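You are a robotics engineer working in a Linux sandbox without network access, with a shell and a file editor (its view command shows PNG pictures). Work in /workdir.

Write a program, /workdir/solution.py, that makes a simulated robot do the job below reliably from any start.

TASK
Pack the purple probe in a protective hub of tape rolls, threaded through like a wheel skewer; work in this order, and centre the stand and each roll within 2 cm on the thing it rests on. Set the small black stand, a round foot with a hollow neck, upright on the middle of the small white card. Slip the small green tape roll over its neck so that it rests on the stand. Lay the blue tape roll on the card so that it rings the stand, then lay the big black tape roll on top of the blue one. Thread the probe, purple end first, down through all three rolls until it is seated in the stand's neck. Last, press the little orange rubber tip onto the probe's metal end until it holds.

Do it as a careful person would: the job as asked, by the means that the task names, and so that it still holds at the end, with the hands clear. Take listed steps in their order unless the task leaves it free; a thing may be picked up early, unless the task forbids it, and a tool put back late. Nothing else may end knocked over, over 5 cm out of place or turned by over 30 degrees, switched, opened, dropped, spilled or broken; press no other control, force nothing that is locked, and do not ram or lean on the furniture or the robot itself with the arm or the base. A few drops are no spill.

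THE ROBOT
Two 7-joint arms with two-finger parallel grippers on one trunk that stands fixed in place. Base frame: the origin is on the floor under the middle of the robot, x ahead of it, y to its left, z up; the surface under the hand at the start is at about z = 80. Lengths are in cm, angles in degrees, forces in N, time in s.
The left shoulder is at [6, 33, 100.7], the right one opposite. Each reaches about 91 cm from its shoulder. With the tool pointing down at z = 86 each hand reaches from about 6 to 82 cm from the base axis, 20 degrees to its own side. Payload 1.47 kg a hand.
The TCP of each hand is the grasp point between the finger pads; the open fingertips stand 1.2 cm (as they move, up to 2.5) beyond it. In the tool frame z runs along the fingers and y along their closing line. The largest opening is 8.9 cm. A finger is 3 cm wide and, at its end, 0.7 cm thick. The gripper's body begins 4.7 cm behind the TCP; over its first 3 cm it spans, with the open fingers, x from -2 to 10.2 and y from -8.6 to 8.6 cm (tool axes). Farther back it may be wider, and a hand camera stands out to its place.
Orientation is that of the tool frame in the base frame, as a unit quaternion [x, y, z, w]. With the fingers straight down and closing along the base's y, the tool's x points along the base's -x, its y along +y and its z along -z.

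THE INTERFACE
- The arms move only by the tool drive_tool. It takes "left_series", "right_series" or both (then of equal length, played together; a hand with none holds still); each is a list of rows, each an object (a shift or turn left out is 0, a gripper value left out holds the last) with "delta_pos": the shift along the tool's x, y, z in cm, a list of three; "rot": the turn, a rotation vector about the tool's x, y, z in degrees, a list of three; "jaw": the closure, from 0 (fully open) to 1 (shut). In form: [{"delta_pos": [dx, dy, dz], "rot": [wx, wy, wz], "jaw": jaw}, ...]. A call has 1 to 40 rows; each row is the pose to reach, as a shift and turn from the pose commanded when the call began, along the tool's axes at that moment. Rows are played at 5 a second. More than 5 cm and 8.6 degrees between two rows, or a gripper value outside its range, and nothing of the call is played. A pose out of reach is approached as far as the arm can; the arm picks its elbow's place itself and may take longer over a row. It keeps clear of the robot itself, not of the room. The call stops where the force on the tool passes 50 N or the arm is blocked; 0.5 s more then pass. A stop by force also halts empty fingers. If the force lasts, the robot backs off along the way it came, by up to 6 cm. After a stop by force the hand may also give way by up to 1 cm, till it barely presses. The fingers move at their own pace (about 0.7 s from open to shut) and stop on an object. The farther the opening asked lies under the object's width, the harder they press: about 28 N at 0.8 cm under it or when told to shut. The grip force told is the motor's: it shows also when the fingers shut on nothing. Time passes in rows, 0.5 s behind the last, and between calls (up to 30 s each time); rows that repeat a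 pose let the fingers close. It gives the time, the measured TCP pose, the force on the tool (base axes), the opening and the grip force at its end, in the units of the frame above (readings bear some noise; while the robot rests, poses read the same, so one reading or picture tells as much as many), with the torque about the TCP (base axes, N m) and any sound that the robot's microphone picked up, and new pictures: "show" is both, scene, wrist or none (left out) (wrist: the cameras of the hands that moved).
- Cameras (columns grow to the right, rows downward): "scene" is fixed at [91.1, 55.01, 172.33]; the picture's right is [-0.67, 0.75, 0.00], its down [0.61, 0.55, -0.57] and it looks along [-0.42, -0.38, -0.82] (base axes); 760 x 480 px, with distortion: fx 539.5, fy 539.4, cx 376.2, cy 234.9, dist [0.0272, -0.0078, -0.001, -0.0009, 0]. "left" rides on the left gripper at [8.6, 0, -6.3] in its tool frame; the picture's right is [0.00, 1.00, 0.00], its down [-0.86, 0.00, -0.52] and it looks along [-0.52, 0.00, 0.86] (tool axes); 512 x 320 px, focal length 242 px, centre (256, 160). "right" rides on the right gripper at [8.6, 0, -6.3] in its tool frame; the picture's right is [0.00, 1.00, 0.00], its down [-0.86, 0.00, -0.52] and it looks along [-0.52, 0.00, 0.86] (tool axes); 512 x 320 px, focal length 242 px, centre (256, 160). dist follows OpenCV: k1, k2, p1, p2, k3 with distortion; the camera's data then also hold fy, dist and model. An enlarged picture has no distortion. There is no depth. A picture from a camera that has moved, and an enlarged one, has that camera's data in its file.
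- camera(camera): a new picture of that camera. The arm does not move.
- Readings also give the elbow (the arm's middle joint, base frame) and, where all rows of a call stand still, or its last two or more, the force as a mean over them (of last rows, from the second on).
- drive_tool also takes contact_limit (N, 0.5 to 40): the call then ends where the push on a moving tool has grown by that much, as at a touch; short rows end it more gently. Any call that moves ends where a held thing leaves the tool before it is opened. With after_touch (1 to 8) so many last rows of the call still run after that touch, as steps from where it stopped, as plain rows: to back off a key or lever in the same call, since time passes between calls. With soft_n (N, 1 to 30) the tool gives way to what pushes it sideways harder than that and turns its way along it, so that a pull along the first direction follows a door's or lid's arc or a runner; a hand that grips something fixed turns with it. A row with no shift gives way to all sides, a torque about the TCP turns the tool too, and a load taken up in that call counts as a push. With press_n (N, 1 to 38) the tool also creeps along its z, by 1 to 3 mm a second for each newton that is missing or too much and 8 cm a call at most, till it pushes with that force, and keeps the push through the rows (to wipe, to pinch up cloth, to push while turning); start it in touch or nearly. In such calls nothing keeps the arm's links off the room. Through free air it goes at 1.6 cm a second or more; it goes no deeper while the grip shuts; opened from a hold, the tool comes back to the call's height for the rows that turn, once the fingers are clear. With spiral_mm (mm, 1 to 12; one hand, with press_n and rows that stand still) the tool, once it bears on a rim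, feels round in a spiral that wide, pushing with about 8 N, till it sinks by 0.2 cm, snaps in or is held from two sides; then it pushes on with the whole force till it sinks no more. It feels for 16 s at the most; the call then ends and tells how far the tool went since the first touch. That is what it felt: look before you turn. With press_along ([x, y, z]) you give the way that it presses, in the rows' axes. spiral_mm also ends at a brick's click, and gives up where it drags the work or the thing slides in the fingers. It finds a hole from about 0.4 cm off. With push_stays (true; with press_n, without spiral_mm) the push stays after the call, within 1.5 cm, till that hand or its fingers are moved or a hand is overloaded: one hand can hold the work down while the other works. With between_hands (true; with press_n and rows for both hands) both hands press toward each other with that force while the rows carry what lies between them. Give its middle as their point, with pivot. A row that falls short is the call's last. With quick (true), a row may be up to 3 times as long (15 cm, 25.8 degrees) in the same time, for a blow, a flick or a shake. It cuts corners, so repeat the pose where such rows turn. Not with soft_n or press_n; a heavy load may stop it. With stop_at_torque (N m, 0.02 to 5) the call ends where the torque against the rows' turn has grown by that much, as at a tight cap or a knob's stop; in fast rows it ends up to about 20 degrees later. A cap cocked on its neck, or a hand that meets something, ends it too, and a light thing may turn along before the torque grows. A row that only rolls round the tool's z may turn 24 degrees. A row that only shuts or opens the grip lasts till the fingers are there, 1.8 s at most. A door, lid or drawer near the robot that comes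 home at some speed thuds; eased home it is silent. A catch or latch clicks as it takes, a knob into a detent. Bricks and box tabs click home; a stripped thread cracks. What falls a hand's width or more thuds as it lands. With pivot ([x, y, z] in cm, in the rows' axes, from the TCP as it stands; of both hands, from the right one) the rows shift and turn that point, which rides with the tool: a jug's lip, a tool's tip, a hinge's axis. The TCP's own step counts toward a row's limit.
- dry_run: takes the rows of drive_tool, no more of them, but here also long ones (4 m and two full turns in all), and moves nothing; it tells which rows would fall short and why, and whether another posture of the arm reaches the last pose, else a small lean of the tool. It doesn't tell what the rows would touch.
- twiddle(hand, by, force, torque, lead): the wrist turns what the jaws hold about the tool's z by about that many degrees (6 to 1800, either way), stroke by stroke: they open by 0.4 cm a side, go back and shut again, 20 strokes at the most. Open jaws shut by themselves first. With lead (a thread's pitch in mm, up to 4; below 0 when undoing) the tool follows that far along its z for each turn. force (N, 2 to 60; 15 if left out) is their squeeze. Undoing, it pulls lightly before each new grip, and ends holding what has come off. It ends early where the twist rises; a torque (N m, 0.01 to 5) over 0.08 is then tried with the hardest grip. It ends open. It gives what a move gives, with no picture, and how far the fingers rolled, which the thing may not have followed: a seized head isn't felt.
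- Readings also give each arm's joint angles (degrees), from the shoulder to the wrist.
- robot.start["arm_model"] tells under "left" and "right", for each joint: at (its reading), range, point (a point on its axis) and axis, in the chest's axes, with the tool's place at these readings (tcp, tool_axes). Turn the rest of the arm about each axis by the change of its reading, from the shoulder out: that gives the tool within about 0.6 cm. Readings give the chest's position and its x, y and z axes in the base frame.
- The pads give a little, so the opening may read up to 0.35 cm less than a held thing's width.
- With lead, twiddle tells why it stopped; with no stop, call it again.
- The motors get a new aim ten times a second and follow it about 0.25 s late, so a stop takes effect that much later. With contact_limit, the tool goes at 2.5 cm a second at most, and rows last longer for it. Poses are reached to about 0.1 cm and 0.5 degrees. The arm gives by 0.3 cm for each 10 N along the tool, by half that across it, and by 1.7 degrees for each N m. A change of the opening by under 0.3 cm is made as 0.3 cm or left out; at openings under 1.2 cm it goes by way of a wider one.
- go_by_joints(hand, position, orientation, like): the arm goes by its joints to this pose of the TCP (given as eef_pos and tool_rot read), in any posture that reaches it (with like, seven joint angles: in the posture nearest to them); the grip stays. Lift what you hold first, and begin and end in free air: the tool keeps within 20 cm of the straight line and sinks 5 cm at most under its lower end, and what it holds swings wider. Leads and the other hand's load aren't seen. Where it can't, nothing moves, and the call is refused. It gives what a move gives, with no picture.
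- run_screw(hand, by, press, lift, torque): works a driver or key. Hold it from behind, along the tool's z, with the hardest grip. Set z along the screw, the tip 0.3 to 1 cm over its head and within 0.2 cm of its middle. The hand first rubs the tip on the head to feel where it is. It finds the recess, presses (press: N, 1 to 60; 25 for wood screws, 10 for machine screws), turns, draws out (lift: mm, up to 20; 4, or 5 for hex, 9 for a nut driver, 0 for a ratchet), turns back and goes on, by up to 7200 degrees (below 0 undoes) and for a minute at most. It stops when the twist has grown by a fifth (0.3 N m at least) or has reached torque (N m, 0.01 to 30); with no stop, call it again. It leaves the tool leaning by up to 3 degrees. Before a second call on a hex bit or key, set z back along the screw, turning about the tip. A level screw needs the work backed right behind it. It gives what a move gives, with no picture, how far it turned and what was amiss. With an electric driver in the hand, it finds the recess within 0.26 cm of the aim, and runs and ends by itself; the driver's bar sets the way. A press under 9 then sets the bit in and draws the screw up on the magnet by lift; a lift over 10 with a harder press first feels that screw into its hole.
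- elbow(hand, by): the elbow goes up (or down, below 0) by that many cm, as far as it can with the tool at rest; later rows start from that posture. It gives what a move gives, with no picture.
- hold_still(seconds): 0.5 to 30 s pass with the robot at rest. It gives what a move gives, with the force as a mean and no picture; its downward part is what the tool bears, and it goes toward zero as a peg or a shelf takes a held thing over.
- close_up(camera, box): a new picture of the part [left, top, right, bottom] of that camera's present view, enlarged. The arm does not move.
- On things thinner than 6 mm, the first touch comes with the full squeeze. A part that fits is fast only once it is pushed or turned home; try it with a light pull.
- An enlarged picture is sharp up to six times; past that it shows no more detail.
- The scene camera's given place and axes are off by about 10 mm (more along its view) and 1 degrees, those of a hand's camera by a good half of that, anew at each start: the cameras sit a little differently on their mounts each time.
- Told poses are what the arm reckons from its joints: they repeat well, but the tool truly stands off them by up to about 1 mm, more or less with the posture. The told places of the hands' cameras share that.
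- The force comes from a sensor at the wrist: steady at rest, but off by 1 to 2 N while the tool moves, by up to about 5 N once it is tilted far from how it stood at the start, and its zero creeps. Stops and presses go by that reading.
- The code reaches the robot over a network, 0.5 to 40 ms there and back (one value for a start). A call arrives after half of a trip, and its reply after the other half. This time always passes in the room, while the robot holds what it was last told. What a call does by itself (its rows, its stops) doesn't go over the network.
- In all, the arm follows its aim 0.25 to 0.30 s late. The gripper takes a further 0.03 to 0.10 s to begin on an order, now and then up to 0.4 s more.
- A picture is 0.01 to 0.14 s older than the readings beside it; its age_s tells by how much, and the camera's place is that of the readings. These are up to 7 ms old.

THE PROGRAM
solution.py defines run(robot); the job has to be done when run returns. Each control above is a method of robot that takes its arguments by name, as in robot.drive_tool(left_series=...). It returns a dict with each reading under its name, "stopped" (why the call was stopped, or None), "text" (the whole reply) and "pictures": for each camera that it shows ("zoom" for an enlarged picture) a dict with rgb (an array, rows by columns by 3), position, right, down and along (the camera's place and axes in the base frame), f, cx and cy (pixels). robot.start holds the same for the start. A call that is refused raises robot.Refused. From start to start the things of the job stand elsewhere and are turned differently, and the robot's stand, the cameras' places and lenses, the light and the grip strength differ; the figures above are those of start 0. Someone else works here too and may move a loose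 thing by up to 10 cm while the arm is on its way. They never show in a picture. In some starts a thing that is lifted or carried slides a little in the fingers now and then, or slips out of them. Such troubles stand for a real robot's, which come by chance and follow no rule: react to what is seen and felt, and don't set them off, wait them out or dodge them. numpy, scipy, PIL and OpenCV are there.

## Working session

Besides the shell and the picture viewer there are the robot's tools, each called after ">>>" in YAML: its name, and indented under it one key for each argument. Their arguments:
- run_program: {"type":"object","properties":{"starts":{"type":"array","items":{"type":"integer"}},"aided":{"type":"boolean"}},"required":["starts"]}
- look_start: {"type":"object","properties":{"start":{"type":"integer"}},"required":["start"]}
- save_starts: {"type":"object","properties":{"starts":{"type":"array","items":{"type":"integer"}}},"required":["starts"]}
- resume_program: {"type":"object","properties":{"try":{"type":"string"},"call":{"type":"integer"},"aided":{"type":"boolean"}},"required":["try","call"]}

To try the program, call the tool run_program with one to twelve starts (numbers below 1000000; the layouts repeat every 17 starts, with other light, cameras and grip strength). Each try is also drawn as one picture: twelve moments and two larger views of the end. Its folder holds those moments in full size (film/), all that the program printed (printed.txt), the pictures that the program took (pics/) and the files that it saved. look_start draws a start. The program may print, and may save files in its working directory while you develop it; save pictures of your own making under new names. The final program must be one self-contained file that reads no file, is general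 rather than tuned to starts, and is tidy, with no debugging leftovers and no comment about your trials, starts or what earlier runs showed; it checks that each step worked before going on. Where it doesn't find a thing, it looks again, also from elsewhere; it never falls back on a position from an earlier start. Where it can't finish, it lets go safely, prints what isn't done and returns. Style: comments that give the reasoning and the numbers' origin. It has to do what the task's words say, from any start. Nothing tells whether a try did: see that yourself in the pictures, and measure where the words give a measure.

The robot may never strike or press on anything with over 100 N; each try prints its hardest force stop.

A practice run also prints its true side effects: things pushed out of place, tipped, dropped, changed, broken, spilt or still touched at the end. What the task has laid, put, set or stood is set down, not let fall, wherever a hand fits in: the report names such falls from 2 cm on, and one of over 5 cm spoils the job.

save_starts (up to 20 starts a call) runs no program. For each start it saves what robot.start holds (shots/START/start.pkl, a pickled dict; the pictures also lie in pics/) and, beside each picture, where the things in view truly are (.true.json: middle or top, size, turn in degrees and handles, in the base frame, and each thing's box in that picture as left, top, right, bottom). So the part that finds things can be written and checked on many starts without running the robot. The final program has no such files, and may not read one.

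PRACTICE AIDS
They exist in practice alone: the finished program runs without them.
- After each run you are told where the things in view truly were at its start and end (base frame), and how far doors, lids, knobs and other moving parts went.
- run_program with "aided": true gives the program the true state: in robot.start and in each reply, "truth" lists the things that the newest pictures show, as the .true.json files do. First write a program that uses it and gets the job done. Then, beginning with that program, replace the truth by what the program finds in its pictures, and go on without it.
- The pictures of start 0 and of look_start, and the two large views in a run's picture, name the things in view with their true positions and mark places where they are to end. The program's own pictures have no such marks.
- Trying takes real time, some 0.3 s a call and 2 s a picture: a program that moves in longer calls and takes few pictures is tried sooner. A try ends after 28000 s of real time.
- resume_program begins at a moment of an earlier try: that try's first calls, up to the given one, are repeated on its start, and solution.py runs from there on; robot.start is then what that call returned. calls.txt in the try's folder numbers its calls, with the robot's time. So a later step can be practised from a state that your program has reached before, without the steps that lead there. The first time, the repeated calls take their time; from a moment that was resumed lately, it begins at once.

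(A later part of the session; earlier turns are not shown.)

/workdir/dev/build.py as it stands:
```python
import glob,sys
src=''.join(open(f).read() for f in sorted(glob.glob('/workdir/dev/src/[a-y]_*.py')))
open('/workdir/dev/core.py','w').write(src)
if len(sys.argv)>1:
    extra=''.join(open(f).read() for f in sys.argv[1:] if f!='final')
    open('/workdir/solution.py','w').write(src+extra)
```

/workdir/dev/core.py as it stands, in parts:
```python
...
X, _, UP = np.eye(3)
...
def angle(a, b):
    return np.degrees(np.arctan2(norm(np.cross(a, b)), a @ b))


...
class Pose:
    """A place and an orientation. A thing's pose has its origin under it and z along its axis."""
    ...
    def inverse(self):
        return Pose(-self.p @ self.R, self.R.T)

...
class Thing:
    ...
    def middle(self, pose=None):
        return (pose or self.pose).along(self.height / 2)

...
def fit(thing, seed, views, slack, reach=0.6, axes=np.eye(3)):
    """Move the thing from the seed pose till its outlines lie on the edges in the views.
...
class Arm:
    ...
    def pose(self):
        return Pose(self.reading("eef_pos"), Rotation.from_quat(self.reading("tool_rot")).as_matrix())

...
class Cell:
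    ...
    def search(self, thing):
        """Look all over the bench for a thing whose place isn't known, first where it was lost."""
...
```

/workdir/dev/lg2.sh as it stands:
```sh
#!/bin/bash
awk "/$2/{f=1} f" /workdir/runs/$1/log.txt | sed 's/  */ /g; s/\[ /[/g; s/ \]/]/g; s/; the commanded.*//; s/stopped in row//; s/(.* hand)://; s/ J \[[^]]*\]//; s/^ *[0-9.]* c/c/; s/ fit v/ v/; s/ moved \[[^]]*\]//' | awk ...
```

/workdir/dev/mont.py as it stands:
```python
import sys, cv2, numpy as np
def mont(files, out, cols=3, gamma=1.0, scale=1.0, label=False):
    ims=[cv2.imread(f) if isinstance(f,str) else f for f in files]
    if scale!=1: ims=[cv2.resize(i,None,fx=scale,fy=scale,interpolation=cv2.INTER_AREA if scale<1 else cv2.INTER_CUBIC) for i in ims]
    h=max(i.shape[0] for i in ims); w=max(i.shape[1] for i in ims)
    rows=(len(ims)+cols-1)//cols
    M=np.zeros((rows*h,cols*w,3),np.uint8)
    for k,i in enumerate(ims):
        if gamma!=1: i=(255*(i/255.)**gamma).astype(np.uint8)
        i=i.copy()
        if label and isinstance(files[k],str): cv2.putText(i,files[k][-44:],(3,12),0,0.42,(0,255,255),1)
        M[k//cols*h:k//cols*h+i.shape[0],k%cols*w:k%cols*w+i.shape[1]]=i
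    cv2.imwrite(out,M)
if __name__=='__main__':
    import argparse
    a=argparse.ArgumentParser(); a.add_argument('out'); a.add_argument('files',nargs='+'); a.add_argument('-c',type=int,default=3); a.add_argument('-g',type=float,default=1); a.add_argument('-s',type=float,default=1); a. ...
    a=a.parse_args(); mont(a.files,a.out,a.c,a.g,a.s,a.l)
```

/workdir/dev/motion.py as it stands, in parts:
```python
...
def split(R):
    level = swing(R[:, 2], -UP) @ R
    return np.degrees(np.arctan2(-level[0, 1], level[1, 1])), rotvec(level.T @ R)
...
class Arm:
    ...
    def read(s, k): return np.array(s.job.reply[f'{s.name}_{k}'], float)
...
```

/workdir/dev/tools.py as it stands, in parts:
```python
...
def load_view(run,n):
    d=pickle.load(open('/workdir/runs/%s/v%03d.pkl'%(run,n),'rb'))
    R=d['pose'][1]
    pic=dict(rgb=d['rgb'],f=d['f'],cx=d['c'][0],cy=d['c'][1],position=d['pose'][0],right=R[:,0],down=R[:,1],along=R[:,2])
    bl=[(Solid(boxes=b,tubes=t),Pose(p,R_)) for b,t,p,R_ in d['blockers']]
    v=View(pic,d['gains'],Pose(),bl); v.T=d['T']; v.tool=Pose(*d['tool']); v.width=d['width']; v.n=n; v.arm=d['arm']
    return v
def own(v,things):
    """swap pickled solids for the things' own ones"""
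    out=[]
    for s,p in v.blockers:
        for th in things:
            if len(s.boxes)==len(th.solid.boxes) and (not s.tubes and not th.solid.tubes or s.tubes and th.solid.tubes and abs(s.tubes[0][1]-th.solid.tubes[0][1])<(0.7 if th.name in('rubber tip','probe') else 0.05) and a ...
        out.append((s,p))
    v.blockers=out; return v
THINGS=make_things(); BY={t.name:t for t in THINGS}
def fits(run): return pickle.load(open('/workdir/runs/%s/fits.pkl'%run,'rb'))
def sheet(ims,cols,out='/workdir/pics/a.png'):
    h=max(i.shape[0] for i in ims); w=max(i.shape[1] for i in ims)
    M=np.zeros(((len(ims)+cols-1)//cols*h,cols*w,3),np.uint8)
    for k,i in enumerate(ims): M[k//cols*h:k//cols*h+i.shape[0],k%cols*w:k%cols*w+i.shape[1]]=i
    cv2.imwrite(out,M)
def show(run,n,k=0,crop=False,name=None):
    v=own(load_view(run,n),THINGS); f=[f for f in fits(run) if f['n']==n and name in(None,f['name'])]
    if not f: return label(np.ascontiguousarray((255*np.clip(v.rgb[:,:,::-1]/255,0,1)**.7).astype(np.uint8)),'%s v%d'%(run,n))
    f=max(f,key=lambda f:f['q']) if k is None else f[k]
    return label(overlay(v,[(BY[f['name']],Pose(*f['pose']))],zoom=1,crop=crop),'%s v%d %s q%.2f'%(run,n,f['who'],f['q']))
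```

View /workdir/pics/a.png

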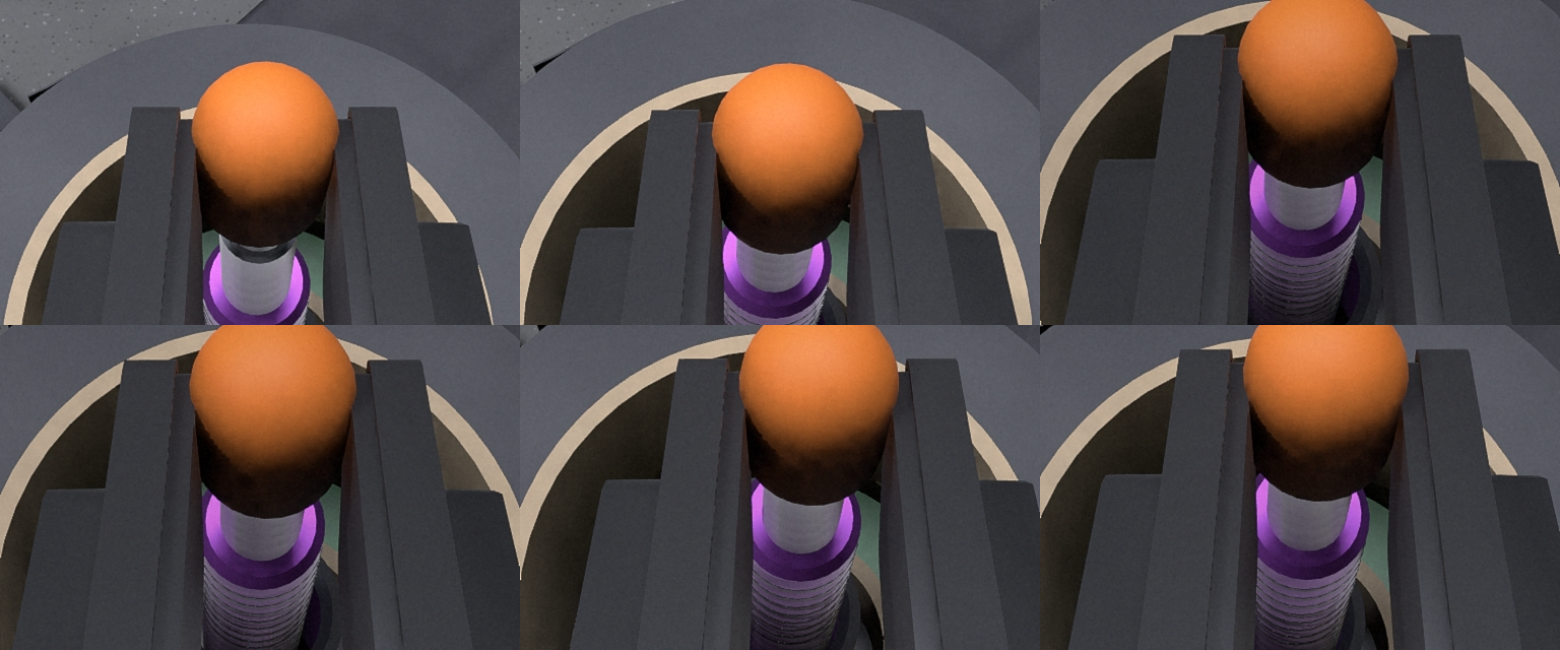

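```bash
cd /workdir; cat dev/src/e_arm.py; cat dev/tools.py | head -70; cat dev/hook.py | head -120
```

```text
# ---------------------------------------------------------------------------- the arms

OPEN = 8.9  # the largest opening
TOUCH = 3.0  # a push that is felt for sure: the reading is off by 1 to 2 N while the tool moves
GIVE = 0.08  # about how far the arm falls short of its aim for each newton that it pushes down with


class Setback(Exception):
    """An attempt came to nothing; a fresh look may put it right."""


class NoRoom(Setback):
    """No hand gets at a place."""


def finger_reach(width):
    """How far the fingertips stand beyond the TCP; the linkage draws them back as it opens."""
    return np.interp(width, [1.8, 2.7, 4.4, 6.2, 7.6, OPEN], [2.5, 2.47, 2.37, 2.05, 1.7, 1.22])


def finger_boxes(width):
    """Pad, rib, link and knuckle of both fingers, in the tool frame."""
    y, z = width / 2, finger_reach(width)
    parts = [(y + 0.7, z - 0.8, z), (y + 1.3, z - 4.3, z - 0.8), (y + 3, z - 6.3, z - 3.8),
             (min(y + 5.3, 8.8), -10, z - 6.3)]
    return [[(-1.5, min(side * y, side * back), z0), (1.5, max(side * y, side * back), z1)]
            for back, z0, z1 in parts for side in (1, -1)]


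# Palm, motor housing, cable box and camera, in the tool frame.
BODY_BOXES = [[(-2.4, -5.3, -8), (2.4, 5.3, -4.7)], [(-4, -5.3, -24), (4, 5.3, -8)],
              [(-5.8, -1.5, -12.8), (-3.3, 1.5, -8.2)], [(2, -2.5, -10), (11.2, 2.5, -5)]]


def hand_skin(width):
    """Points about 1.5 cm apart on the surface of the hand."""
    skin = []
    for low, high in np.array(finger_boxes(width) + BODY_BOXES):
        lines = [np.linspace(a, b, int((b - a) // 1.8) + 2) for a, b in zip(low, high)]
        grid = np.stack(np.meshgrid(*lines), -1).reshape(-1, 3)
        skin.append(grid[np.any((grid == low) | (grid == high), axis=1)])
    return np.vstack(skin)


def between(start, goal, step, long_way=False):
    """Poses along a straight line, at most `step` and 7 degrees apart (a row allows 5 and 8.6)."""
    (yaw, lean), (goal_yaw, goal_lean) = yaw_and_lean(start.R), yaw_and_lean(goal.R)
    turn = wrap(goal_yaw - yaw)
    turn -= 360 * np.sign(turn) * long_way
    count = int(max(norm(goal.p - start.p) / step, np.hypot(turn, norm(goal_lean - lean)) / 7)) + 1
    return [Pose(start.p + t * (goal.p - start.p), attitude(yaw + t * turn) @ rot(lean + t * (goal_lean - lean)))
            for t in np.arange(1, count + 1) / count]


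class Arm:
    """One arm with its gripper and its camera."""

    def __init__(self, job, name):
        self.job, self.name, self.side = job, name, 1 if name == "left" else -1
        start = job.robot.start
        model, chest = start["arm_model"][name], np.array(start["chest position"])
        self.model_angles, self.limits = np.array(model["at"]), np.array(model["range"])
        self.model_points, self.model_axes = np.array(model["point"]) + chest, unit(np.array(model["axis"]))
        self.model_tool = Pose(model["tcp"] + chest, Rotation.from_matrix(np.transpose(model["tool_axes"])).as_matrix())
        self.lens = start["pictures"][name]
        self.gains = white_balance(self.lens["rgb"])
        self.camera_seat = self.pose.inverse @ told_pose(self.lens)
        self.mount = Pose()
        self.load = None  # the thing in the fingers
        self.grip = None  # how it was taken
        self.in_hand = None  # its pose in the tool frame
        self.given_up = []  # each load that it had to put down again

    def reading(self, name):
        return np.array(self.job.reply[f"{self.name}_{name}"], float)

    @property
    def pose(self):
        return Pose(self.reading("eef_pos"), Rotation.from_quat(self.reading("tool_rot")).as_matrix())

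    @property
    def carried(self):
        return self.pose @ self.in_hand

    @property
    def width(self):
        return float(self.reading("width"))

    # -- kinematics

    def forward(self, joints):
        """The tool's pose at these joint angles, and its motion per radian of each joint."""
        carried, points, axes = Pose(), [], []
        for point, axis, change in zip(self.model_points, self.model_axes, joints - self.model_angles):
            points.append(carried.to_world(point))
            axes.append(carried.R @ axis)
            turn = rot(axis * change)
            carried = carried @ Pose(point - turn @ point, turn)
        tool = carried @ self.model_tool
        return tool, np.c_[np.cross(axes, tool.p - np.array(points)), 20 * np.array(axes)].T

    def solve(self, pose, joints, free=range(7)):
        """The joint angles that reach the pose by the least change from these, or None.

        With all joints free this is how the arm itself follows rows.
        """
        joints, free = np.array(joints, float), list(free)
        for _ in range(25):
            tool, slopes = self.forward(joints)
            miss = np.r_[pose.p - tool.p, 20 * cv2.Rodrigues(pose.R @ tool.R.T)[0].ravel()]
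            if norm(miss) < 0.15:
                return joints
            slopes = slopes[:, free]
            change = np.degrees(np.linalg.solve(slopes.T @ slopes + np.eye(len(free)), slopes.T @ miss))
            joints[free] += change * min(1, 25 / np.abs(change).max())
        return None

    def posture(self, pose):
        """The joint angles that reach the pose with the elbow up (third joint at 0), or None."""
        bearing = heading(pose.along(-25) - self.model_points[0])
        roll = self.side * (yaw_and_lean(pose.R)[0] - bearing) - 180
        joints = self.solve(pose, [-self.side * bearing, 0, 0, 100, 0, 80, roll], free=[0, 1, 3, 4, 5, 6])
        return None if joints is None else wrap(joints)

    def strain(self, joints):
        """0 for an easy posture. It grows as the arm swings across the trunk, as the elbow straightens
        or folds tight, as the wrist straightens, and toward the ends of the joints' ranges."""
        if joints is None or np.any(np.abs(joints - self.limits.mean(1)) > np.diff(self.limits)[:, 0] / 2 - 3):
            return np.inf
        excess = [(joints[0] - 65) / 12, (55 - joints[3]) / 15, (joints[3] - 145) / 20, (abs(joints[4]) - 100) / 40,
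                  (35 - joints[5]) / 25, (joints[5] - 150) / 15, (abs(joints[6]) - 125) / 25]
        return float(np.sum(np.maximum(excess, 0) ** 2))

    def follow(self, path):
        """The joint angles in which these rows would end, or None if the arm can't keep to them.
        Within 12 degrees of straight, the wrist might flip over to its other, cramped side."""
        joints = self.reading("joint angles")
        least_bend = 12 if joints[5] > 12 else -np.inf
        for pose in path:
            joints = self.solve(pose, joints)
            if self.strain(joints) == np.inf or joints[5] < least_bend:
                return None
        return joints

    # -- moving

    def drive(self, path, **options):
        """Play these poses as rows. Tells whether that went through without a stop.

        The arm takes 0.7 s to come to rest and a picture may be 0.14 s old, while a call waits only
        0.5 s; so the last row is held for two more.
        """
        path = path + path[-1:] * 2
        for first in range(0, len(path), 40):
            base = self.pose.inverse
            rows = [{"delta_pos": (base @ pose).p.tolist(), "rot": rotvec((base @ pose).R).tolist()}
                    for pose in path[first:first + 40]]
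            self.job.reply = self.job.robot.drive_tool(**{f"{self.name}_series": rows}, **options)
            self.check_load()
            if self.job.reply["stopped"]:
                return False
        return True

    def line(self, goal, step=1.5, **options):
        return self.drive(between(self.pose, goal, step), **options)

    def feel(self, goal, force):
        """Creep toward the goal till something pushes back that hard. Tells whether it did."""
        return not self.line(goal, step=0.25, contact_limit=force)

    def push(self, depth, force):
        """Push the load down by up to that depth with up to that force. Tells whether it met something.
        A stop by force takes the push off again; if the load slides in the fingers first, that is done here."""
        idle = self.reading("force")[2]
        stopped = not self.line(self.pose + -(depth + GIVE * force) * UP, step=0.15, contact_limit=force)
        met = stopped or self.reading("force")[2] - idle > force / 2
        for _ in range(4):
            left_over = self.reading("force")[2] - idle
            if left_over > TOUCH:
                self.line(self.pose + GIVE * left_over * UP, step=0.25)
        return met

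    def line_up(self, goal):
        """A move lands only to 0.1 cm but is read to 0.01, so mend one that lands wide."""
        self.line(goal)
        for _ in range(3):
            miss = goal.p - self.pose.p
            if norm(miss[:2]) > 0.06:
                self.line(self.pose + 0.6 * miss)

    def by_joints(self, goal, like=None):
        """Tells whether the robot found a way, to the posture nearest `like` or else to any."""
        with suppress(self.job.robot.Refused):
            self.job.reply = self.job.robot.go_by_joints(
                hand=self.name, position=goal.p.tolist(), orientation=Rotation.from_matrix(goal.R).as_quat().tolist(),
                **({} if like is None else {"like": like.tolist()}))
            self.check_load()
            return True
        return False

    def swing_to(self, goal):
        """Go into the posture with the elbow up. If the robot finds no way there, the hand first
        goes up high, with the forearm level and the wrist straight, in steps that leave it no choice."""
        joints, now = self.posture(goal), self.reading("joint angles")
        if not self.by_joints(goal, joints):
            for via in np.linspace(now, [now[0], -15, 0, 110, now[4], 15, now[6]], 5)[1:]:
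                pose = self.forward(via)[0]
                if pose.p[2] > self.job.table + 22:
                    self.by_joints(pose, via)
            if not (self.by_joints(goal, joints) or self.by_joints(goal)):
                raise Setback(f"the {self.name} arm finds no way")

    def jaw(self, width):
        rows = [{"jaw": float(np.clip(1 - width / OPEN, 0, 1))}] * 2
        self.job.reply = self.job.robot.drive_tool(**{f"{self.name}_series": rows})

    def check_load(self):
        """Fingers that are told to shut close up as soon as their load is gone."""
        if self.load and self.width < 0.6 * self.grip.width:
            thing, self.load = self.load, None
            thing.lose(self.carried)
            self.jaw(self.grip.opening)
            raise Setback(f"the {thing.name} slipped out of the fingers")

    # -- seeing

    def own_blockers(self, tool):
        fingers = [(Solid(boxes=finger_boxes(self.width)), tool)]
        return fingers + ([(self.load.solid, tool @ self.in_hand)] if self.load else [])

    def camera(self, tool):
        """The hand's camera as it would be with the tool at that pose."""
        return Camera(tool @ self.camera_seat @ self.mount, self.lens, self.own_blockers(tool) + self.job.solids())

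    def aimed_at(self, point, R, distance, off_axis=25.0):
        """The tool pose that puts the point that far from the camera, and that many degrees from
        the fingers' direction. The picture's middle is at 31, and the fingers begin at 39."""
        return Pose(point - R @ (self.camera_seat.p + distance * rot([0, -off_axis, 0]) @ UP), R)

    def snap(self, points=None):
        """A picture, enlarged around these points if any are given."""
        camera, robot = self.camera(self.pose), self.job.robot
        zoom = 1
        if points is not None:
            pixels = np.clip(camera.project(points), 0, camera.size)
            low, high = pixels.min(0), pixels.max(0)
            margin = 0.7 * camera.scale(points.mean(0))
            zoom = min(6, (camera.size / (high - low + 2 * margin)).min())
        if zoom < 1.2:
            picture = robot.camera(camera=self.name)["pictures"][self.name]
        else:
            size = camera.size / zoom
            corner = np.clip((low + high - size) / 2, 0, camera.size - size)
            box = np.r_[corner, corner + size].round().astype(int).tolist()
            picture = robot.close_up(camera=self.name, box=box)["pictures"]["zoom"]
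        return View(picture, self.gains, self.mount, camera.blockers)


import sys; sys.path.insert(0,'/workdir/dev')
from core import *
import pickle, json, glob
from mont import mont
NAMES=dict(zip(['card','stand','green roll','blue roll','black roll','probe','rubber tip'],['test log card','probe stand','insulating tape','masking tape','duct tape','touch probe','rubber tip']))
def truth_pose(th,T):
    t=T[NAMES[th.name]]; c=np.array(t['centre'],float)
    if th.name=='probe' and t['tilt']>60: R=swing(UP,-X)
    else: R=rot([0,0,t['yaw'] if th.name=='card' else 0])
    return Pose(c-R[:,2]*th.height/2,R)
def overlay(view,items,zoom=2,gamma=0.7,reach=0.1,crop=True):
    im=np.clip(view.rgb[:,:,::-1],0,255); im=(255*(im/255)**gamma).astype(np.uint8)
    allp=np.vstack([view.project(p.to_world(o.points)) for th,p in items for o in th.outlines])
    if crop:
        c=(allp.min(0)+allp.max(0))/2; h=max((allp.max(0)-allp.min(0)).max()*0.58,8); zoom=200/h
        M=np.array([[zoom,0,200-zoom*c[0]],[0,zoom,200-zoom*c[1]]]); size=(400,400)
    else:
        M=np.array([[zoom,0,0],[0,zoom,0.]]); size=tuple(int(v) for v in view.size*zoom)
    im=cv2.warpAffine(im,M,size,flags=cv2.INTER_CUBIC)
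    for th,p in items:
        for o in th.outlines:
            pl,n=trace(view,p.to_world(o.points)); ok=view.shows(pl,th,p)&(p.to_local(pl)[:,2]>o.root)
            for u,k in zip(view.project(pl)@M[:,:2].T+M[:,2],ok):
                if abs(u).max()<5000: cv2.circle(im,(int(u[0]*16),int(u[1]*16)),14,(0,255,255) if k else (0,0,255),-1,cv2.LINE_AA,4)
    return im
def label(im,*lines):
    for i,s in enumerate(lines): cv2.putText(im,s,(3,13+14*i),0,0.43,(0,0,0),3); cv2.putText(im,s,(3,13+14*i),0,0.43,(255,255,255),1)
    return im

def load_view(run,n):
    d=pickle.load(open('/workdir/runs/%s/v%03d.pkl'%(run,n),'rb'))
    R=d['pose'][1]
    pic=dict(rgb=d['rgb'],f=d['f'],cx=d['c'][0],cy=d['c'][1],position=d['pose'][0],right=R[:,0],down=R[:,1],along=R[:,2])
    bl=[(Solid(boxes=b,tubes=t),Pose(p,R_)) for b,t,p,R_ in d['blockers']]
    v=View(pic,d['gains'],Pose(),bl); v.T=d['T']; v.tool=Pose(*d['tool']); v.width=d['width']; v.n=n; v.arm=d['arm']
    return v
def own(v,things):
    """swap pickled solids for the things' own ones"""
    out=[]
    for s,p in v.blockers:
        for th in things:
            if len(s.boxes)==len(th.solid.boxes) and (not s.tubes and not th.solid.tubes or s.tubes and th.solid.tubes and abs(s.tubes[0][1]-th.solid.tubes[0][1])<(0.7 if th.name in('rubber tip','probe') else 0.05) and abs(s.tubes[0][3]-th.solid.tubes[0][3])<0.02): s=th.solid
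        out.append((s,p))
    v.blockers=out; return v
THINGS=make_things(); BY={t.name:t for t in THINGS}
def fits(run): return pickle.load(open('/workdir/runs/%s/fits.pkl'%run,'rb'))
def sheet(ims,cols,out='/workdir/pics/a.png'):
    h=max(i.shape[0] for i in ims); w=max(i.shape[1] for i in ims)
    M=np.zeros(((len(ims)+cols-1)//cols*h,cols*w,3),np.uint8)
    for k,i in enumerate(ims): M[k//cols*h:k//cols*h+i.shape[0],k%cols*w:k%cols*w+i.shape[1]]=i
    cv2.imwrite(out,M)
def show(run,n,k=0,crop=False,name=None):
    v=own(load_view(run,n),THINGS); f=[f for f in fits(run) if f['n']==n and name in(None,f['name'])]
    if not f: return label(np.ascontiguousarray((255*np.clip(v.rgb[:,:,::-1]/255,0,1)**.7).astype(np.uint8)),'%s v%d'%(run,n))
    f=max(f,key=lambda f:f['q']) if k is None else f[k]
    return label(overlay(v,[(BY[f['name']],Pose(*f['pose']))],zoom=1,crop=crop),'%s v%d %s q%.2f'%(run,n,f['who'],f['q']))


# ======================= development hook (not part of the final program)
import pickle as _pickle, time as _time
_NAMES=dict(zip(['card','stand','green roll','blue roll','black roll','probe','rubber tip'],['test log card','probe stand','insulating tape','masking tape','duct tape','touch probe','rubber tip']))
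_S=dict(T={},n=0,job=None,fits=[],calls=0)
_log=open('log.txt','w')
def _p(*a): print('%6.1f'%(_S['job'].reply['time_s'] if _S['job'] else 0),'c%d'%_S['calls'],*a,file=_log,flush=True)
np.set_printoptions(suppress=True,precision=2,linewidth=200)
class _Robot:
    def __init__(s,r): s.r=r; s.start=r.start; s.Refused=r.Refused
    def __getattr__(s,k):
        f=getattr(s.r,k)
        def g(**kw):
            try: r=f(**kw)
            except s.Refused as e: _p('REFUSED',k,{a:np.round(b,2).tolist() if a!='hand' and 'series' not in a else '' for a,b in kw.items()},e); raise
            _S['calls']+=1
            for t in r.get('truth') or []: _S['T'][t['name']]=t
            if k in('drive_tool','go_by_joints','elbow'):
                h=kw.get('hand') or [x for x in kw if x.endswith('series')][0][:-7]; rows=kw.get(h+'_series',[])
                print('%6.1f'%r['time_s'],'c%d'%_S['calls'],'    mv',h[0],len(rows),' '.join('%s=%s'%(k[:7],v) for k,v in kw.items() if k in('contact_limit','press_n','spiral_mm')),np.array(r[h+'_eef_pos']),'w',r[h+'_width'],'F',np.array(r[h+'_force']).round(1),'J',np.array(r[h+'_joint angles']).round().astype(int),(r['stopped'] or '')[:100].replace('the force on the tool changed by as much as was asked','TOUCH'),file=_log,flush=True)
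            return r
        return g
_snap=Arm.snap
def _snap2(s,points=None):
    v=_snap(s,points); _S['n']+=1; v.n=_S['n']; v.T=dict(_S['T']); v.tool=s.pose
    d=dict(rgb=np.clip(v.rgb/s.gains+.5,0,255).astype(np.uint8),gains=s.gains,pose=(v.pose.p,v.pose.R),f=v.focal,c=v.centre+.5,tool=(s.pose.p,s.pose.R),width=s.width,T=v.T,arm=s.name,
           blockers=[(b.boxes,b.tubes,p.p,p.R) for b,p in v.blockers])
    _pickle.dump(d,open('v%03d.pkl'%v.n,'wb')); return v
Arm.snap=_snap2
_fit=fit
def fit(thing,seed,views,slack,reach=0.6,axes=np.eye(3)):
    import sys
    pose,q=_fit(thing,seed,views,slack,reach,axes); who=sys._getframe(1).f_code.co_name
    k=1
    while who in('<genexpr>','<listcomp>'): k+=1; who=sys._getframe(k).f_code.co_name
    v=views[-1]; t=v.T.get(_NAMES[thing.name]); m=thing.middle(pose)
    _S['fits'].append(dict(n=v.n,ns=[w.n for w in views],name=thing.name,who=who,seed=(seed.p,seed.R),pose=(pose.p,pose.R),q=q,slack=list(slack),axes=axes))
    if who not in('card_edges','spot','<lambda>','sorted','agreement') and not (who=='examine' and reach>1) and not (who in('look_in_hand','confirm') and q<0.6 and v.n==_S.get('lastn')):
        _S['lastn']=v.n
        _p('  fit v%d'%v.n,who,thing.name,'q %.2f'%q,m,'tilt %.1f'%angle(pose.axis,UP),'moved',m-thing.middle(seed),('ERR %s ttilt %s'%(m-t['centre'],t.get('tilt'))) if t else '')
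    return pose,q
_agree=agreement
def agreement(thing,pose,views):
    q=_agree(thing,pose,views); _p('      agree %.2f'%q); return q
def _trace(cls,name):
    f=getattr(cls,name)
    def g(s,*a,**k):
        _p('>',name,*[getattr(x,'name','') for x in a]); t=_time.process_time()
        try: r=f(s,*a,**k)
        except Exception as e: _p('<',name,'RAISED',repr(e)); raise
        if name in('calibrate',): _p('   mount',a[0].mount.p,rotvec(a[0].mount.R),'table %.2f'%s.table)
        if name=='plan_grasp': _p('   grasp',r[0].name,r[1].p,np.array(yaw_and_lean(r[1].R)[0]),yaw_and_lean(r[1].R)[1],r[2].height,r[3],'cpu %.1f'%(_time.process_time()-t))
        if name=='find_fixtures' and s.fixtures: _p('   knob',s.fixtures[0][1].p)
        if name in('examine','plan_yaw','grab','tip_holds'): _p('   ->',r)
        return r
    setattr(cls,name,g)
for _n in 'calibrate search examine find_fixtures plan_grasp pick grab plan_yaw inspect_support release set_down put_down set_aside press_on tip_holds'.split(): _trace(Job,_n)
def _P(p): return None if p is None else (p.p,p.R)
def _dump(s):
    d=dict(table=s.table,knob=s.fixtures[0][1].p if s.fixtures else None,things=[_P(t.pose) for t in s.things],
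           arms=[(_P(a.mount),a.load.name if a.load else None,_P(a.in_hand),a.load.grips.index(a.grip) if a.load else 0) for a in s.arms],reply={k:v for k,v in s.reply.items() if k!='pictures'})
    _pickle.dump(d,open('state_c%03d.pkl'%_S['calls'],'wb'))
def _dumping(name):
    f=getattr(Job,name)
    def g(s,*a,**k): _dump(s); return f(s,*a,**k)
    setattr(Job,name,g)
for _n in 'pick set_down press_on'.split(): _dumping(_n)
def resumed(robot,run,call):
    class R: pass
    r=_Robot(robot); r.start=_pickle.load(open('/workdir/runs/%s/start.pkl'%run,'rb')); _pickle.dump(r.start,open('start.pkl','wb'))
    job=Job(r); d=_pickle.load(open('/workdir/runs/%s/state_c%03d.pkl'%(run,call),'rb')); Q=lambda t: None if t is None else Pose(*t)
    job.reply=d['reply']; job.table=d['table']; job.knob=d['knob']; job.fixtures=[(so,po+d['knob']) for so,po in FIXTURES]; _S['calls']=call
    for t,p in zip(job.things,d['things']): t.pose=Q(p)
    for a,(m,l,g,k) in zip(job.arms,d['arms']): a.mount,a.in_hand,a.load=Q(m),Q(g),{t.name:t for t in job.things}.get(l); a.grip=a.load.grips[k] if a.load else None
    return job
_init=Job.__init__
def _init2(s,r): _init(s,r); _S['job']=s
Job.__init__=_init2
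_run=run
def run(robot):
    _pickle.dump(robot.start,open('start.pkl','wb'))
    try: _run(_Robot(robot))
    finally: _pickle.dump(_S['fits'],open('fits.pkl','wb')); _log.close()
```

```bash
cd /workdir; python3 - <<'E'
import glob,re,numpy as np
rows=[]
for f in sorted(glob.glob('runs/*/log.txt')):
    L=open(f).read().split('\n')
    for i,l in enumerate(L):
        if '> tip_holds' in l:
            j=i+1
            while j<len(L) and '-> ' not in L[j]: j+=1
            if j>=len(L): continue
            res=L[j].split('->')[1].strip()
            qs=[re.search(r' q ([\d.]+)',x).group(1) for x in L[i:j] if ' q ' in x]
            F=[re.search(r'F \[([^\]]*)\]',x).group(1).split()[-1] for x in L[i:j] if ' F [' in x]
            # force at last free hover
            k=i
            while k>0 and not ('contact=' in L[k] and 'sight_probe' in ' '.join(L[k-6:k]) and 'contact' not in L[k-1] and ' F [' in L[k-1]): k-=1
            F0=re.search(r'F \[([^\]]*)\]',L[k-1]).group(1).split()[-1] if k>0 else None
            rows.append((f.split('/')[1],res,qs,F0,F))
print(len(rows))
for r in rows:
    if r[1]!='True': print(r)
d=[float(r[4][-2])-float(r[3]) for r in rows if r[1]=='True' and r[3] and len(r[4])>1]
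print(len(d),np.mean(d),np.std(d))
E
```

```text
118
('018_start12', 'False', ['0.96', '0.96', '0.95', '0.95', '0.94', '0.94'], '-0.2', ['-0.4', '0.4'])
('021_start11', 'False', ['1.00', '1.00', '0.91', '0.94', '0.92', '0.92'], '-0.3', ['-0.9', '0.3'])
('034_start117', 'False', ['0.86', '0.86', '0.86', '0.85', '0.43', '0.37'], '0.', ['0.', '1.'])
('050_start183', 'False', ['0.82', '0.82', '0.86', '0.86', '0.86', '0.86'], '0.1', ['5.6', '0.6'])
('050_start183', 'False', ['0.35', '0.39', '0.47', '0.47', '0.47', '0.47'], '0.1', ['10.5', '1.5'])
('050_start183', 'False', ['0.29', '0.30', '0.08', '0.07', '0.12', '0.13'], '0.1', ['-0.4', '0.2'])
('051_start16', 'False', ['0.89', '0.89', '0.82', '0.82', '0.82', '0.82'], '-0.3', ['0.8', '0.1'])
('051_start16', 'False', ['0.91', '0.91', '0.88', '0.88', '0.88', '0.88'], '-0.3', ['0.4', '0.5'])
('051_start16', 'False', ['0.85', '0.84', '0.96', '0.96', '0.96', '0.96'], '-0.3', ['2.5', '5.'])
('053_start189', 'False', ['0.76', '0.76', '0.72', '0.73', '0.71', '0.71'], '-0.3', ['-1.1', '0.6'])
('053_start189', 'False', ['0.81', '0.80', '0.75', '0.75', '0.73', '0.73'], '-0.3', ['-1.', '0.1'])
('053_start189', 'False', ['0.88', '0.89', '0.91', '0.91', '0.90', '0.90'], '-0.3', ['-0.8', '0.2'])
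104 -0.7336538461538462 0.28168810388410526
```

```bash
cd /workdir/dev; cat x_res.py; cat > t_hold.py <<'E'
from tools import *
import re
probe=BY['probe']; out=[]
for f in sorted(glob.glob('/workdir/runs/0[45]*/log.txt')):
    run=f.split('/')[3]
    L=open(f).read().split('\n')
    for i,l in enumerate(L):
        if '> tip_holds' in l:
            j=i+1
            while j<len(L) and '-> ' not in L[j]: j+=1
            if j>=len(L): continue
            res=L[j].split('->')[1].strip()
            ns=sorted({int(re.search(r'fit v(\d+)',x).group(1)) for x in L[i:j] if ' q ' in x})
            if len(ns)!=2: continue
            a,b=[own(load_view(run,n),THINGS) for n in ns]
            seed=Pose(*max([f for f in fits(run) if f['n']==ns[0]],key=lambda f:f['q'])['pose'])
            sl=[0.1,0.1,0.5,0.3,0.3,0.1]
            p0,q0=fit(probe,seed,[a],sl,0.3)
            lift=b.tool.p[2]-a.tool.p[2]
            c=b.tool@a.tool.inverse@p0
            p1,q1=fit(probe,c+-lift/2*UP,[b],sl,0.6)
            p2,q2=fit(probe,p0+lift/2*UP,[a],sl,0.6)
            print(run,res,'steep %.0f lift %.2f'%(angle(a.pose.p-probe.middle(p0)-3*UP,UP),lift),'z0 %.2f'%(p0.p[2]-seed.p[2]),'rise %.2f (%.2f) q %.2f %.2f'%(p1.p[2]-p0.p[2],p1.p[2]-p0.p[2]-lift,q0,q1),'null %.2f'%(p2.p[2]-p0.p[2]))
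E
python3 build.py >/dev/null; python3 t_hold.py
```

```text
def run(robot):
    job=resumed(robot,'051_start183',260)
    job.survey=lambda: None
    try:
        job.work(); print([s.done() for s in job.steps])
    finally:
        job.let_go(); _pickle.dump(_S['fits'],open('fits.pkl','wb')); _log.close()
043_start117 True steep 57 lift 0.48 z0 0.02 rise 0.48 (-0.00) q 1.00 0.99 null 0.02
044_start118 True steep 48 lift 0.39 z0 0.01 rise 0.40 (0.01) q 0.96 0.96 null 0.01
044_start119 True steep 38 lift 0.44 z0 0.08 rise 0.45 (0.01) q 0.99 0.97 null 0.07
044_start120 True steep 39 lift 0.45 z0 0.05 rise 0.42 (-0.03) q 0.99 0.94 null 0.04
044_start121 True steep 36 lift 0.41 z0 0.05 rise 0.39 (-0.02) q 0.97 0.98 null 0.05
044_start122 True steep 35 lift 0.46 z0 0.07 rise 0.53 (0.07) q 1.00 0.99 null 0.06
044_start123 True steep 38 lift 0.50 z0 0.04 rise 0.53 (0.03) q 1.00 1.00 null 0.05
044_start124 True steep 38 lift 0.41 z0 0.04 rise 0.40 (-0.01) q 0.99 1.00 null 0.04
044_start125 True steep 36 lift 0.48 z0 0.07 rise 0.45 (-0.03) q 1.00 0.98 null 0.07
044_start126 True steep 37 lift 0.50 z0 0.08 rise 0.52 (0.02) q 0.98 0.98 null 0.07
044_start127 True steep 48 lift 0.45 z0 -0.02 rise 0.44 (-0.01) q 0.95 0.95 null -0.01
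044_start128 True steep 36 lift 0.45 z0 0.10 rise 0.42 (-0.03) q 0.99 0.98 null 0.07
044_start129 True steep 38 lift 0.49 z0 0.03 rise 0.49 (0.00) q 0.98 0.99 null 0.03
046_start134 True steep 48 lift 0.43 z0 0.01 rise 0.46 (0.03) q 0.93 0.94 null 0.02
046_start140 True steep 36 lift 0.48 z0 0.06 rise 0.42 (-0.06) q 0.98 0.98 null 0.07
046_start142 True steep 37 lift 0.52 z0 0.04 rise 0.40 (-0.12) q 0.97 0.95 null 0.05
046_start143 True steep 35 lift 0.44 z0 0.08 rise 0.47 (0.03) q 0.98 0.92 null 0.07
046_start144 True steep 49 lift 0.44 z0 -0.01 rise 0.40 (-0.04) q 0.88 0.92 null -0.00
046_start145 True steep 37 lift 0.42 z0 0.07 rise 0.37 (-0.05) q 0.98 0.97 null 0.06
046_start146 True steep 36 lift 0.43 z0 0.04 rise 0.46 (0.03) q 0.97 0.99 null 0.04
046_start147 True steep 38 lift 0.44 z0 0.05 rise 0.35 (-0.09) q 1.00 1.00 null 0.04
046_start148 True steep 37 lift 0.45 z0 0.08 rise 0.46 (0.01) q 0.96 0.91 null 0.07
046_start149 True steep 37 lift 0.48 z0 0.07 rise 0.49 (0.01) q 0.98 0.98 null 0.06
046_start150 True steep 37 lift 0.43 z0 0.11 rise 0.51 (0.08) q 0.97 0.99 null 0.07
046_start151 True steep 49 lift 0.44 z0 -0.00 rise 0.42 (-0.02) q 0.96 0.96 null 0.00
049_start165 True steep 39 lift 0.40 z0 0.05 rise 0.39 (-0.01) q 0.98 1.00 null 0.06
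050_start165 True steep 38 lift 0.39 z0 0.06 rise 0.39 (-0.00) q 0.97 0.99 null 0.05
050_start176 True steep 36 lift 0.44 z0 0.08 rise 0.47 (0.03) q 1.00 0.99 null 0.06
050_start177 True steep 38 lift 0.47 z0 0.07 rise 0.50 (0.03) q 0.99 0.99 null 0.06
050_start178 True steep 48 lift 0.40 z0 -0.00 rise 0.40 (0.00) q 0.91 0.90 null 0.00
050_start179 True steep 39 lift 0.44 z0 0.05 rise 0.36 (-0.08) q 1.00 1.00 null 0.06
050_start180 True steep 37 lift 0.44 z0 0.08 rise 0.46 (0.02) q 1.00 0.99 null 0.06
050_start181 True steep 38 lift 0.42 z0 0.06 rise 0.47 (0.05) q 1.00 0.98 null 0.05
050_start182 True steep 37 lift 0.45 z0 0.04 rise 0.53 (0.08) q 0.99 0.99 null 0.04
050_start183 False steep 42 lift 0.00 z0 -0.01 rise -0.00 (-0.00) q 0.82 0.85 null -0.00
050_start183 False steep 47 lift 0.01 z0 0.03 rise 0.13 (0.12) q 0.35 0.35 null 0.05
050_start183 False steep 47 lift 0.43 z0 0.02 rise 0.25 (-0.18) q 0.31 0.27 null 0.22
050_start184 True steep 34 lift 0.49 z0 0.13 rise 0.49 (-0.00) q 0.94 0.94 null 0.09
050_start185 True steep 49 lift 0.45 z0 -0.03 rise 0.41 (-0.04) q 0.93 0.88 null -0.02
050_start186 True steep 48 lift 0.47 z0 0.02 rise 0.44 (-0.03) q 0.96 0.94 null 0.03
051_start116 True steep 37 lift 0.45 z0 0.08 rise 0.48 (0.03) q 1.00 0.99 null 0.06
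051_start124 True steep 38 lift 0.49 z0 0.07 rise 0.50 (0.01) q 1.00 0.99 null 0.06
051_start126 True steep 37 lift 0.48 z0 0.06 rise 0.47 (-0.01) q 0.98 0.98 null 0.06
051_start16 False steep 50 lift 0.02 z0 -0.02 rise 0.00 (-0.02) q 0.89 0.82 null -0.01
051_start16 False steep 51 lift 0.01 z0 -0.01 rise 0.02 (0.01) q 0.91 0.87 null -0.01
051_start16 False steep 51 lift 0.01 z0 -0.02 rise 0.03 (0.02) q 0.85 0.95 null -0.02
051_start183 True steep 40 lift 0.39 z0 0.02 rise 0.45 (0.06) q 0.96 0.97 null 0.03
051_start20 True steep 37 lift 0.45 z0 0.05 rise 0.45 (0.00) q 0.99 0.99 null 0.04
052_start183 True steep 39 lift 0.55 z0 0.05 rise 0.57 (0.02) q 0.97 0.97 null 0.06
053_start16 True steep 49 lift 0.64 z0 0.00 rise 0.62 (-0.02) q 0.96 0.89 null 0.01
053_start183 True steep 40 lift 0.53 z0 -0.00 rise 0.54 (0.01) q 0.99 0.98 null 0.03
053_start187 True steep 34 lift 0.47 z0 0.05 rise 0.50 (0.03) q 0.89 0.91 null 0.05
053_start188 True steep 36 lift 0.48 z0 0.06 rise 0.46 (-0.02) q 1.00 0.99 null 0.05
053_start189 False steep 18 lift 0.42 z0 -0.10 rise 0.41 (-0.01) q 0.78 0.74 null -0.01
053_start189 False steep 18 lift 0.48 z0 -0.09 rise 0.44 (-0.04) q 0.81 0.76 null -0.00
053_start189 False steep 18 lift 0.54 z0 -0.13 rise 0.42 (-0.12) q 0.90 0.91 null -0.02
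053_start190 True steep 16 lift 0.44 z0 0.08 rise 0.44 (-0.00) q 0.68 0.82 null 0.06
053_start191 True steep 36 lift 0.44 z0 0.07 rise 0.47 (0.03) q 0.99 0.99 null 0.05
053_start192 True steep 40 lift 0.45 z0 0.04 rise 0.49 (0.04) q 0.97 0.93 null 0.04
```

```bash
cd /workdir; dev/lg2.sh 053_start190 "> pick rubber" 220 | grep -v "^c[0-9]* mv . [0-9]* \[" | cut -c1-220 | tail -90; grep -n "SEEN" dev/src/*.py | head -20
```

```text
c146 mv r 6 contact=5 [57.99 -6.93 85.49] w 3.48 F [0.1 0.1 0.] 
c147 v54 confirm rubber tip q 1.00 [57.99 -6.92 81.07] tilt 0.0 
c147 v54 confirm rubber tip q 1.00 [57.96 -6.98 80.98] tilt 0.9 
c147 > grab right rubber tip 
c148 mv r 13 contact=5 [58.01 -6.85 82.74] w 3.48 F [0. 0. 0.2] 
c150 -> True
c150 > press_on right 
c150 > plan_yaw right 
c150 -> 240
c152 < press_on RAISED Setback('the rubber tip slipped out of the fingers')
c152 > search rubber tip
c154 > examine rubber tip 
c169 v65 examine rubber tip q 1.00 [55.61 -5.52 80.74] tilt 88.7 
c169 v65 examine rubber tip q 0.99 [55.61 -5.52 80.74] tilt 88.7 
c169 v65 examine rubber tip q 0.99 [55.61 -5.52 80.74] tilt 88.6 
c169 agree 1.00
c169 -> True
c169 > pick rubber tip 
c169 > plan_grasp rubber tip 
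c169 grasp right [56.14 -5.51 83.34] -36.607594113697324 [7.74 -24.85 -0.] 0.8 3.5 cpu 0.2
c172 v66 confirm rubber tip q 1.00 [55.65 -5.46 80.8] tilt 90.0 
c172 v66 confirm rubber tip q 1.00 [55.67 -5.48 80.76] tilt 89.9 
c173 mv r 7 contact=5 [55.62 -4.79 85.19] w 3.48 F [-0.1 0.3 -0.4] 
c174 v67 confirm rubber tip q 1.00 [55.63 -5.45 80.79] tilt 90.0 
c174 v67 confirm rubber tip q 1.00 [55.67 -5.49 80.75] tilt 90.4 
c174 > grab right rubber tip 
c175 mv r 11 contact=5 [56.13 -5.42 83.31] w 3.48 F [0.3 0.6 -0.8] 
c177 -> True
c177 > press_on right 
c177 > plan_yaw right 
c177 -> 270
c181 v68 look_in_hand rubber tip q 0.84 [39.64 -3.52 96.62] tilt 8.9 
c183 v69 look_in_hand rubber tip q 0.90 [39.72 -3.77 96.99] tilt 6.6 
c185 v70 look_in_hand rubber tip q 0.91 [39.61 -3.82 97.11] tilt 2.7 
c186 v71 sight_probe probe q 0.44 [39.41 -3.78 87.3] tilt 0.1 
c186 v71 sight_probe probe q 0.43 [39.41 -3.78 87.3] tilt 0.1 
c186 < press_on RAISED Setback("the probe's end is not to be made out")
c186 > put_down right
c188 mv r 23 contact=3.0 [38.83 17.43 83.35] w 1.55 F [-0.4 -0.1 0.7]  20  TOUCH
c188 > release right
c190 > search rubber tip
c194 > examine rubber tip 
c209 v82 examine rubber tip q 1.00 [37.95 17.62 80.85] tilt 89.6 
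c209 v82 examine rubber tip q 1.00 [37.95 17.62 80.86] tilt 89.6 
c209 v82 examine rubber tip q 0.80 [38.06 17.57 81.09] tilt 141.2 
c209 agree 1.00
c209 agree 0.85
c209 -> True
c209 > search probe
c213 > examine probe 
c228 v93 examine probe q 0.66 [39.71 -3.55 87.34] tilt 1.5 
c228 v93 examine probe q 0.66 [39.7 -3.55 87.34] tilt 1.5 
c228 v93 examine probe q 0.60 [39.72 -3.58 86.22] tilt 179.4 
c228 v93 examine probe q 0.46 [39.74 -3.55 90.1] tilt 0.7 
c228 agree 0.82
c228 agree 0.83
c228 agree 0.61
c228 agree 0.44
c228 -> True
c228 > pick rubber tip 
c228 > plan_grasp rubber tip 
c228 grasp left [37.74 17.74 83.05] -208.96809458061804 [-0. -25. -0.] 0.8 3.5 cpu 0.2
c232 v94 confirm rubber tip q 1.00 [37.93 17.7 80.8] tilt 90.0 
c232 v94 confirm rubber tip q 1.00 [37.95 17.68 80.82] tilt 88.2 
c233 mv l 7 contact=5 [38.49 17.33 85.16] w 3.48 F [0.2 -0.2 1.4] 
c234 v95 confirm rubber tip q 1.00 [37.92 17.7 80.79] tilt 90.0 
c234 v95 confirm rubber tip q 1.00 [37.95 17.68 80.81] tilt 88.4 
c234 > grab left rubber tip 
c235 mv l 12 contact=5 [37.74 17.87 83.01] w 3.48 F [0.3 0.6 1.1] 
c237 -> True
c237 > press_on left 
c237 > plan_yaw left 
c237 -> 90
c239 v96 look_in_hand rubber tip q 1.00 [39.69 -3.53 97.1] tilt 2.6 
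c240 v97 sight_probe probe q 0.83 [39.73 -3.77 87.3] tilt 0.3 
c240 v97 sight_probe probe q 0.76 [39.76 -3.77 87.3] tilt 0.1 
c243 mv l 23 contact=13.11 [39.86 -1.46 93.46] w 1.55 F [0.1 0.7 -0.7]  16  TOUCH
c244 v98 look_in_hand rubber tip q 1.00 [39.83 -3.73 93.75] tilt 2.9 
c245 mv l 14 contact=16 [39.88 -1.55 93.41] w 1.55 F [0.7 0.7 1.1]  8  TOUCH
c245 > tip_holds left
c246 v99 sight_probe probe q 0.71 [39.9 -3.83 87.3] tilt 0.0 
c246 v99 sight_probe probe q 0.72 [39.91 -3.83 87.3] tilt 0.0 
c248 v100 sight_probe probe q 0.74 [39.76 -3.84 87.3] tilt 0.1 
c248 v100 sight_probe probe q 0.75 [39.75 -3.84 87.3] tilt 0.1 
c248 v100 sight_probe probe q 0.76 [39.75 -3.74 87.74] tilt 0.1 
c249 mv l 6 contact=3.0 [39.86 -1.5 93.41] w 1.55 F [-0.2 0.4 0.7]  5  TOUCH
c249 -> True
c249 > release left
c252 v101 confirm rubber tip q 1.00 [39.9 -3.89 93.78] tilt 0.0 
c252 v101 confirm rubber tip q 1.00 [39.9 -3.86 93.82] tilt 0.3 
dev/src/f_cell.py:7:SEEN, CLEAR = 0.6, 0.75  # shares of an outline that must lie on edges; chance gives about a third
dev/src/f_cell.py:123:    def confirm(self, arm, thing, seed, needed=SEEN):
dev/src/f_cell.py:138:        if share > SEEN:
dev/src/f_cell.py:227:        if share > SEEN:
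dev/src/f_cell.py:229:        return share > SEEN
dev/src/f_cell.py:302:        if share < SEEN:
dev/src/g_job.py:357:        if share > SEEN:
dev/src/g_job.py:359:        return share > SEEN
```

```bash
cd /workdir/dev; python3 - <<'E'
from tools import *
sheet([show('053_start190',n,None) for n in (70,71,97,99)]+[show('053_start189',n,None) for n in (77,79)],3)
E
dev/lg2.sh 053_start190 "c177 > press_on" 30 2>/dev/null || /workdir/dev/lg2.sh 053_start190 "c177 > press_on" 24
```

```text
c177 > press_on right 
c177 > plan_yaw right 
c177 -> 270
c178 mv r 13 [56.05 -5.41 105.93] w 1.59 F [0.3 0.4 -0.6] 
c179 mv r 0 [39.66 -6.37 106.05] w 1.55 F [-0.6 -0.1 0.6] 
c180 mv r 7 [39.68 -6.31 96.54] w 1.55 F [-0.7 0.6 0.5] 
c181 v68 look_in_hand rubber tip q 0.84 [39.64 -3.52 96.62] tilt 8.9 
c182 mv r 4 [39.76 -6.59 97.36] w 1.55 F [-0.9 -0.2 0.5] 
c183 v69 look_in_hand rubber tip q 0.90 [39.72 -3.77 96.99] tilt 6.6 
c184 mv r 3 [39.65 -6.57 97.66] w 1.55 F [-0.6 -0.2 0.2] 
c185 v70 look_in_hand rubber tip q 0.91 [39.61 -3.82 97.11] tilt 2.7 
c186 v71 sight_probe probe q 0.44 [39.41 -3.78 87.3] tilt 0.1 
c186 v71 sight_probe probe q 0.43 [39.41 -3.78 87.3] tilt 0.1 
c186 < press_on RAISED Setback("the probe's end is not to be made out")
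c186 > put_down right
c187 mv r 33 [38.77 17.38 87.57] w 1.55 F [-0.1 -0.6 0.8] 
c188 mv r 23 contact=3.0 [38.83 17.43 83.35] w 1.55 F [-0.4 -0.1 0.7]  20  TOUCH
c188 > release right
c189 mv r 2 [38.84 17.42 83.35] w 3.18 F [-0.3 -0.3 0.5] 
c190 mv r 9 [44.2 14.36 89.88] w 3.15 F [-0.2 -0.3 0.] 
c190 > search rubber tip
c191 mv r 9 [44.19 14.36 106.02] w 3.15 F [-0.3 -0.3 0.9] 
c192 mv r 0 [29.97 -48. 107.98] w 3.15 F [0.2 -0.3 -0.2] 
c193 mv l 15 [37.89 17.77 108.07] w 3.07 F [0.2 0.1 0.2] 
```

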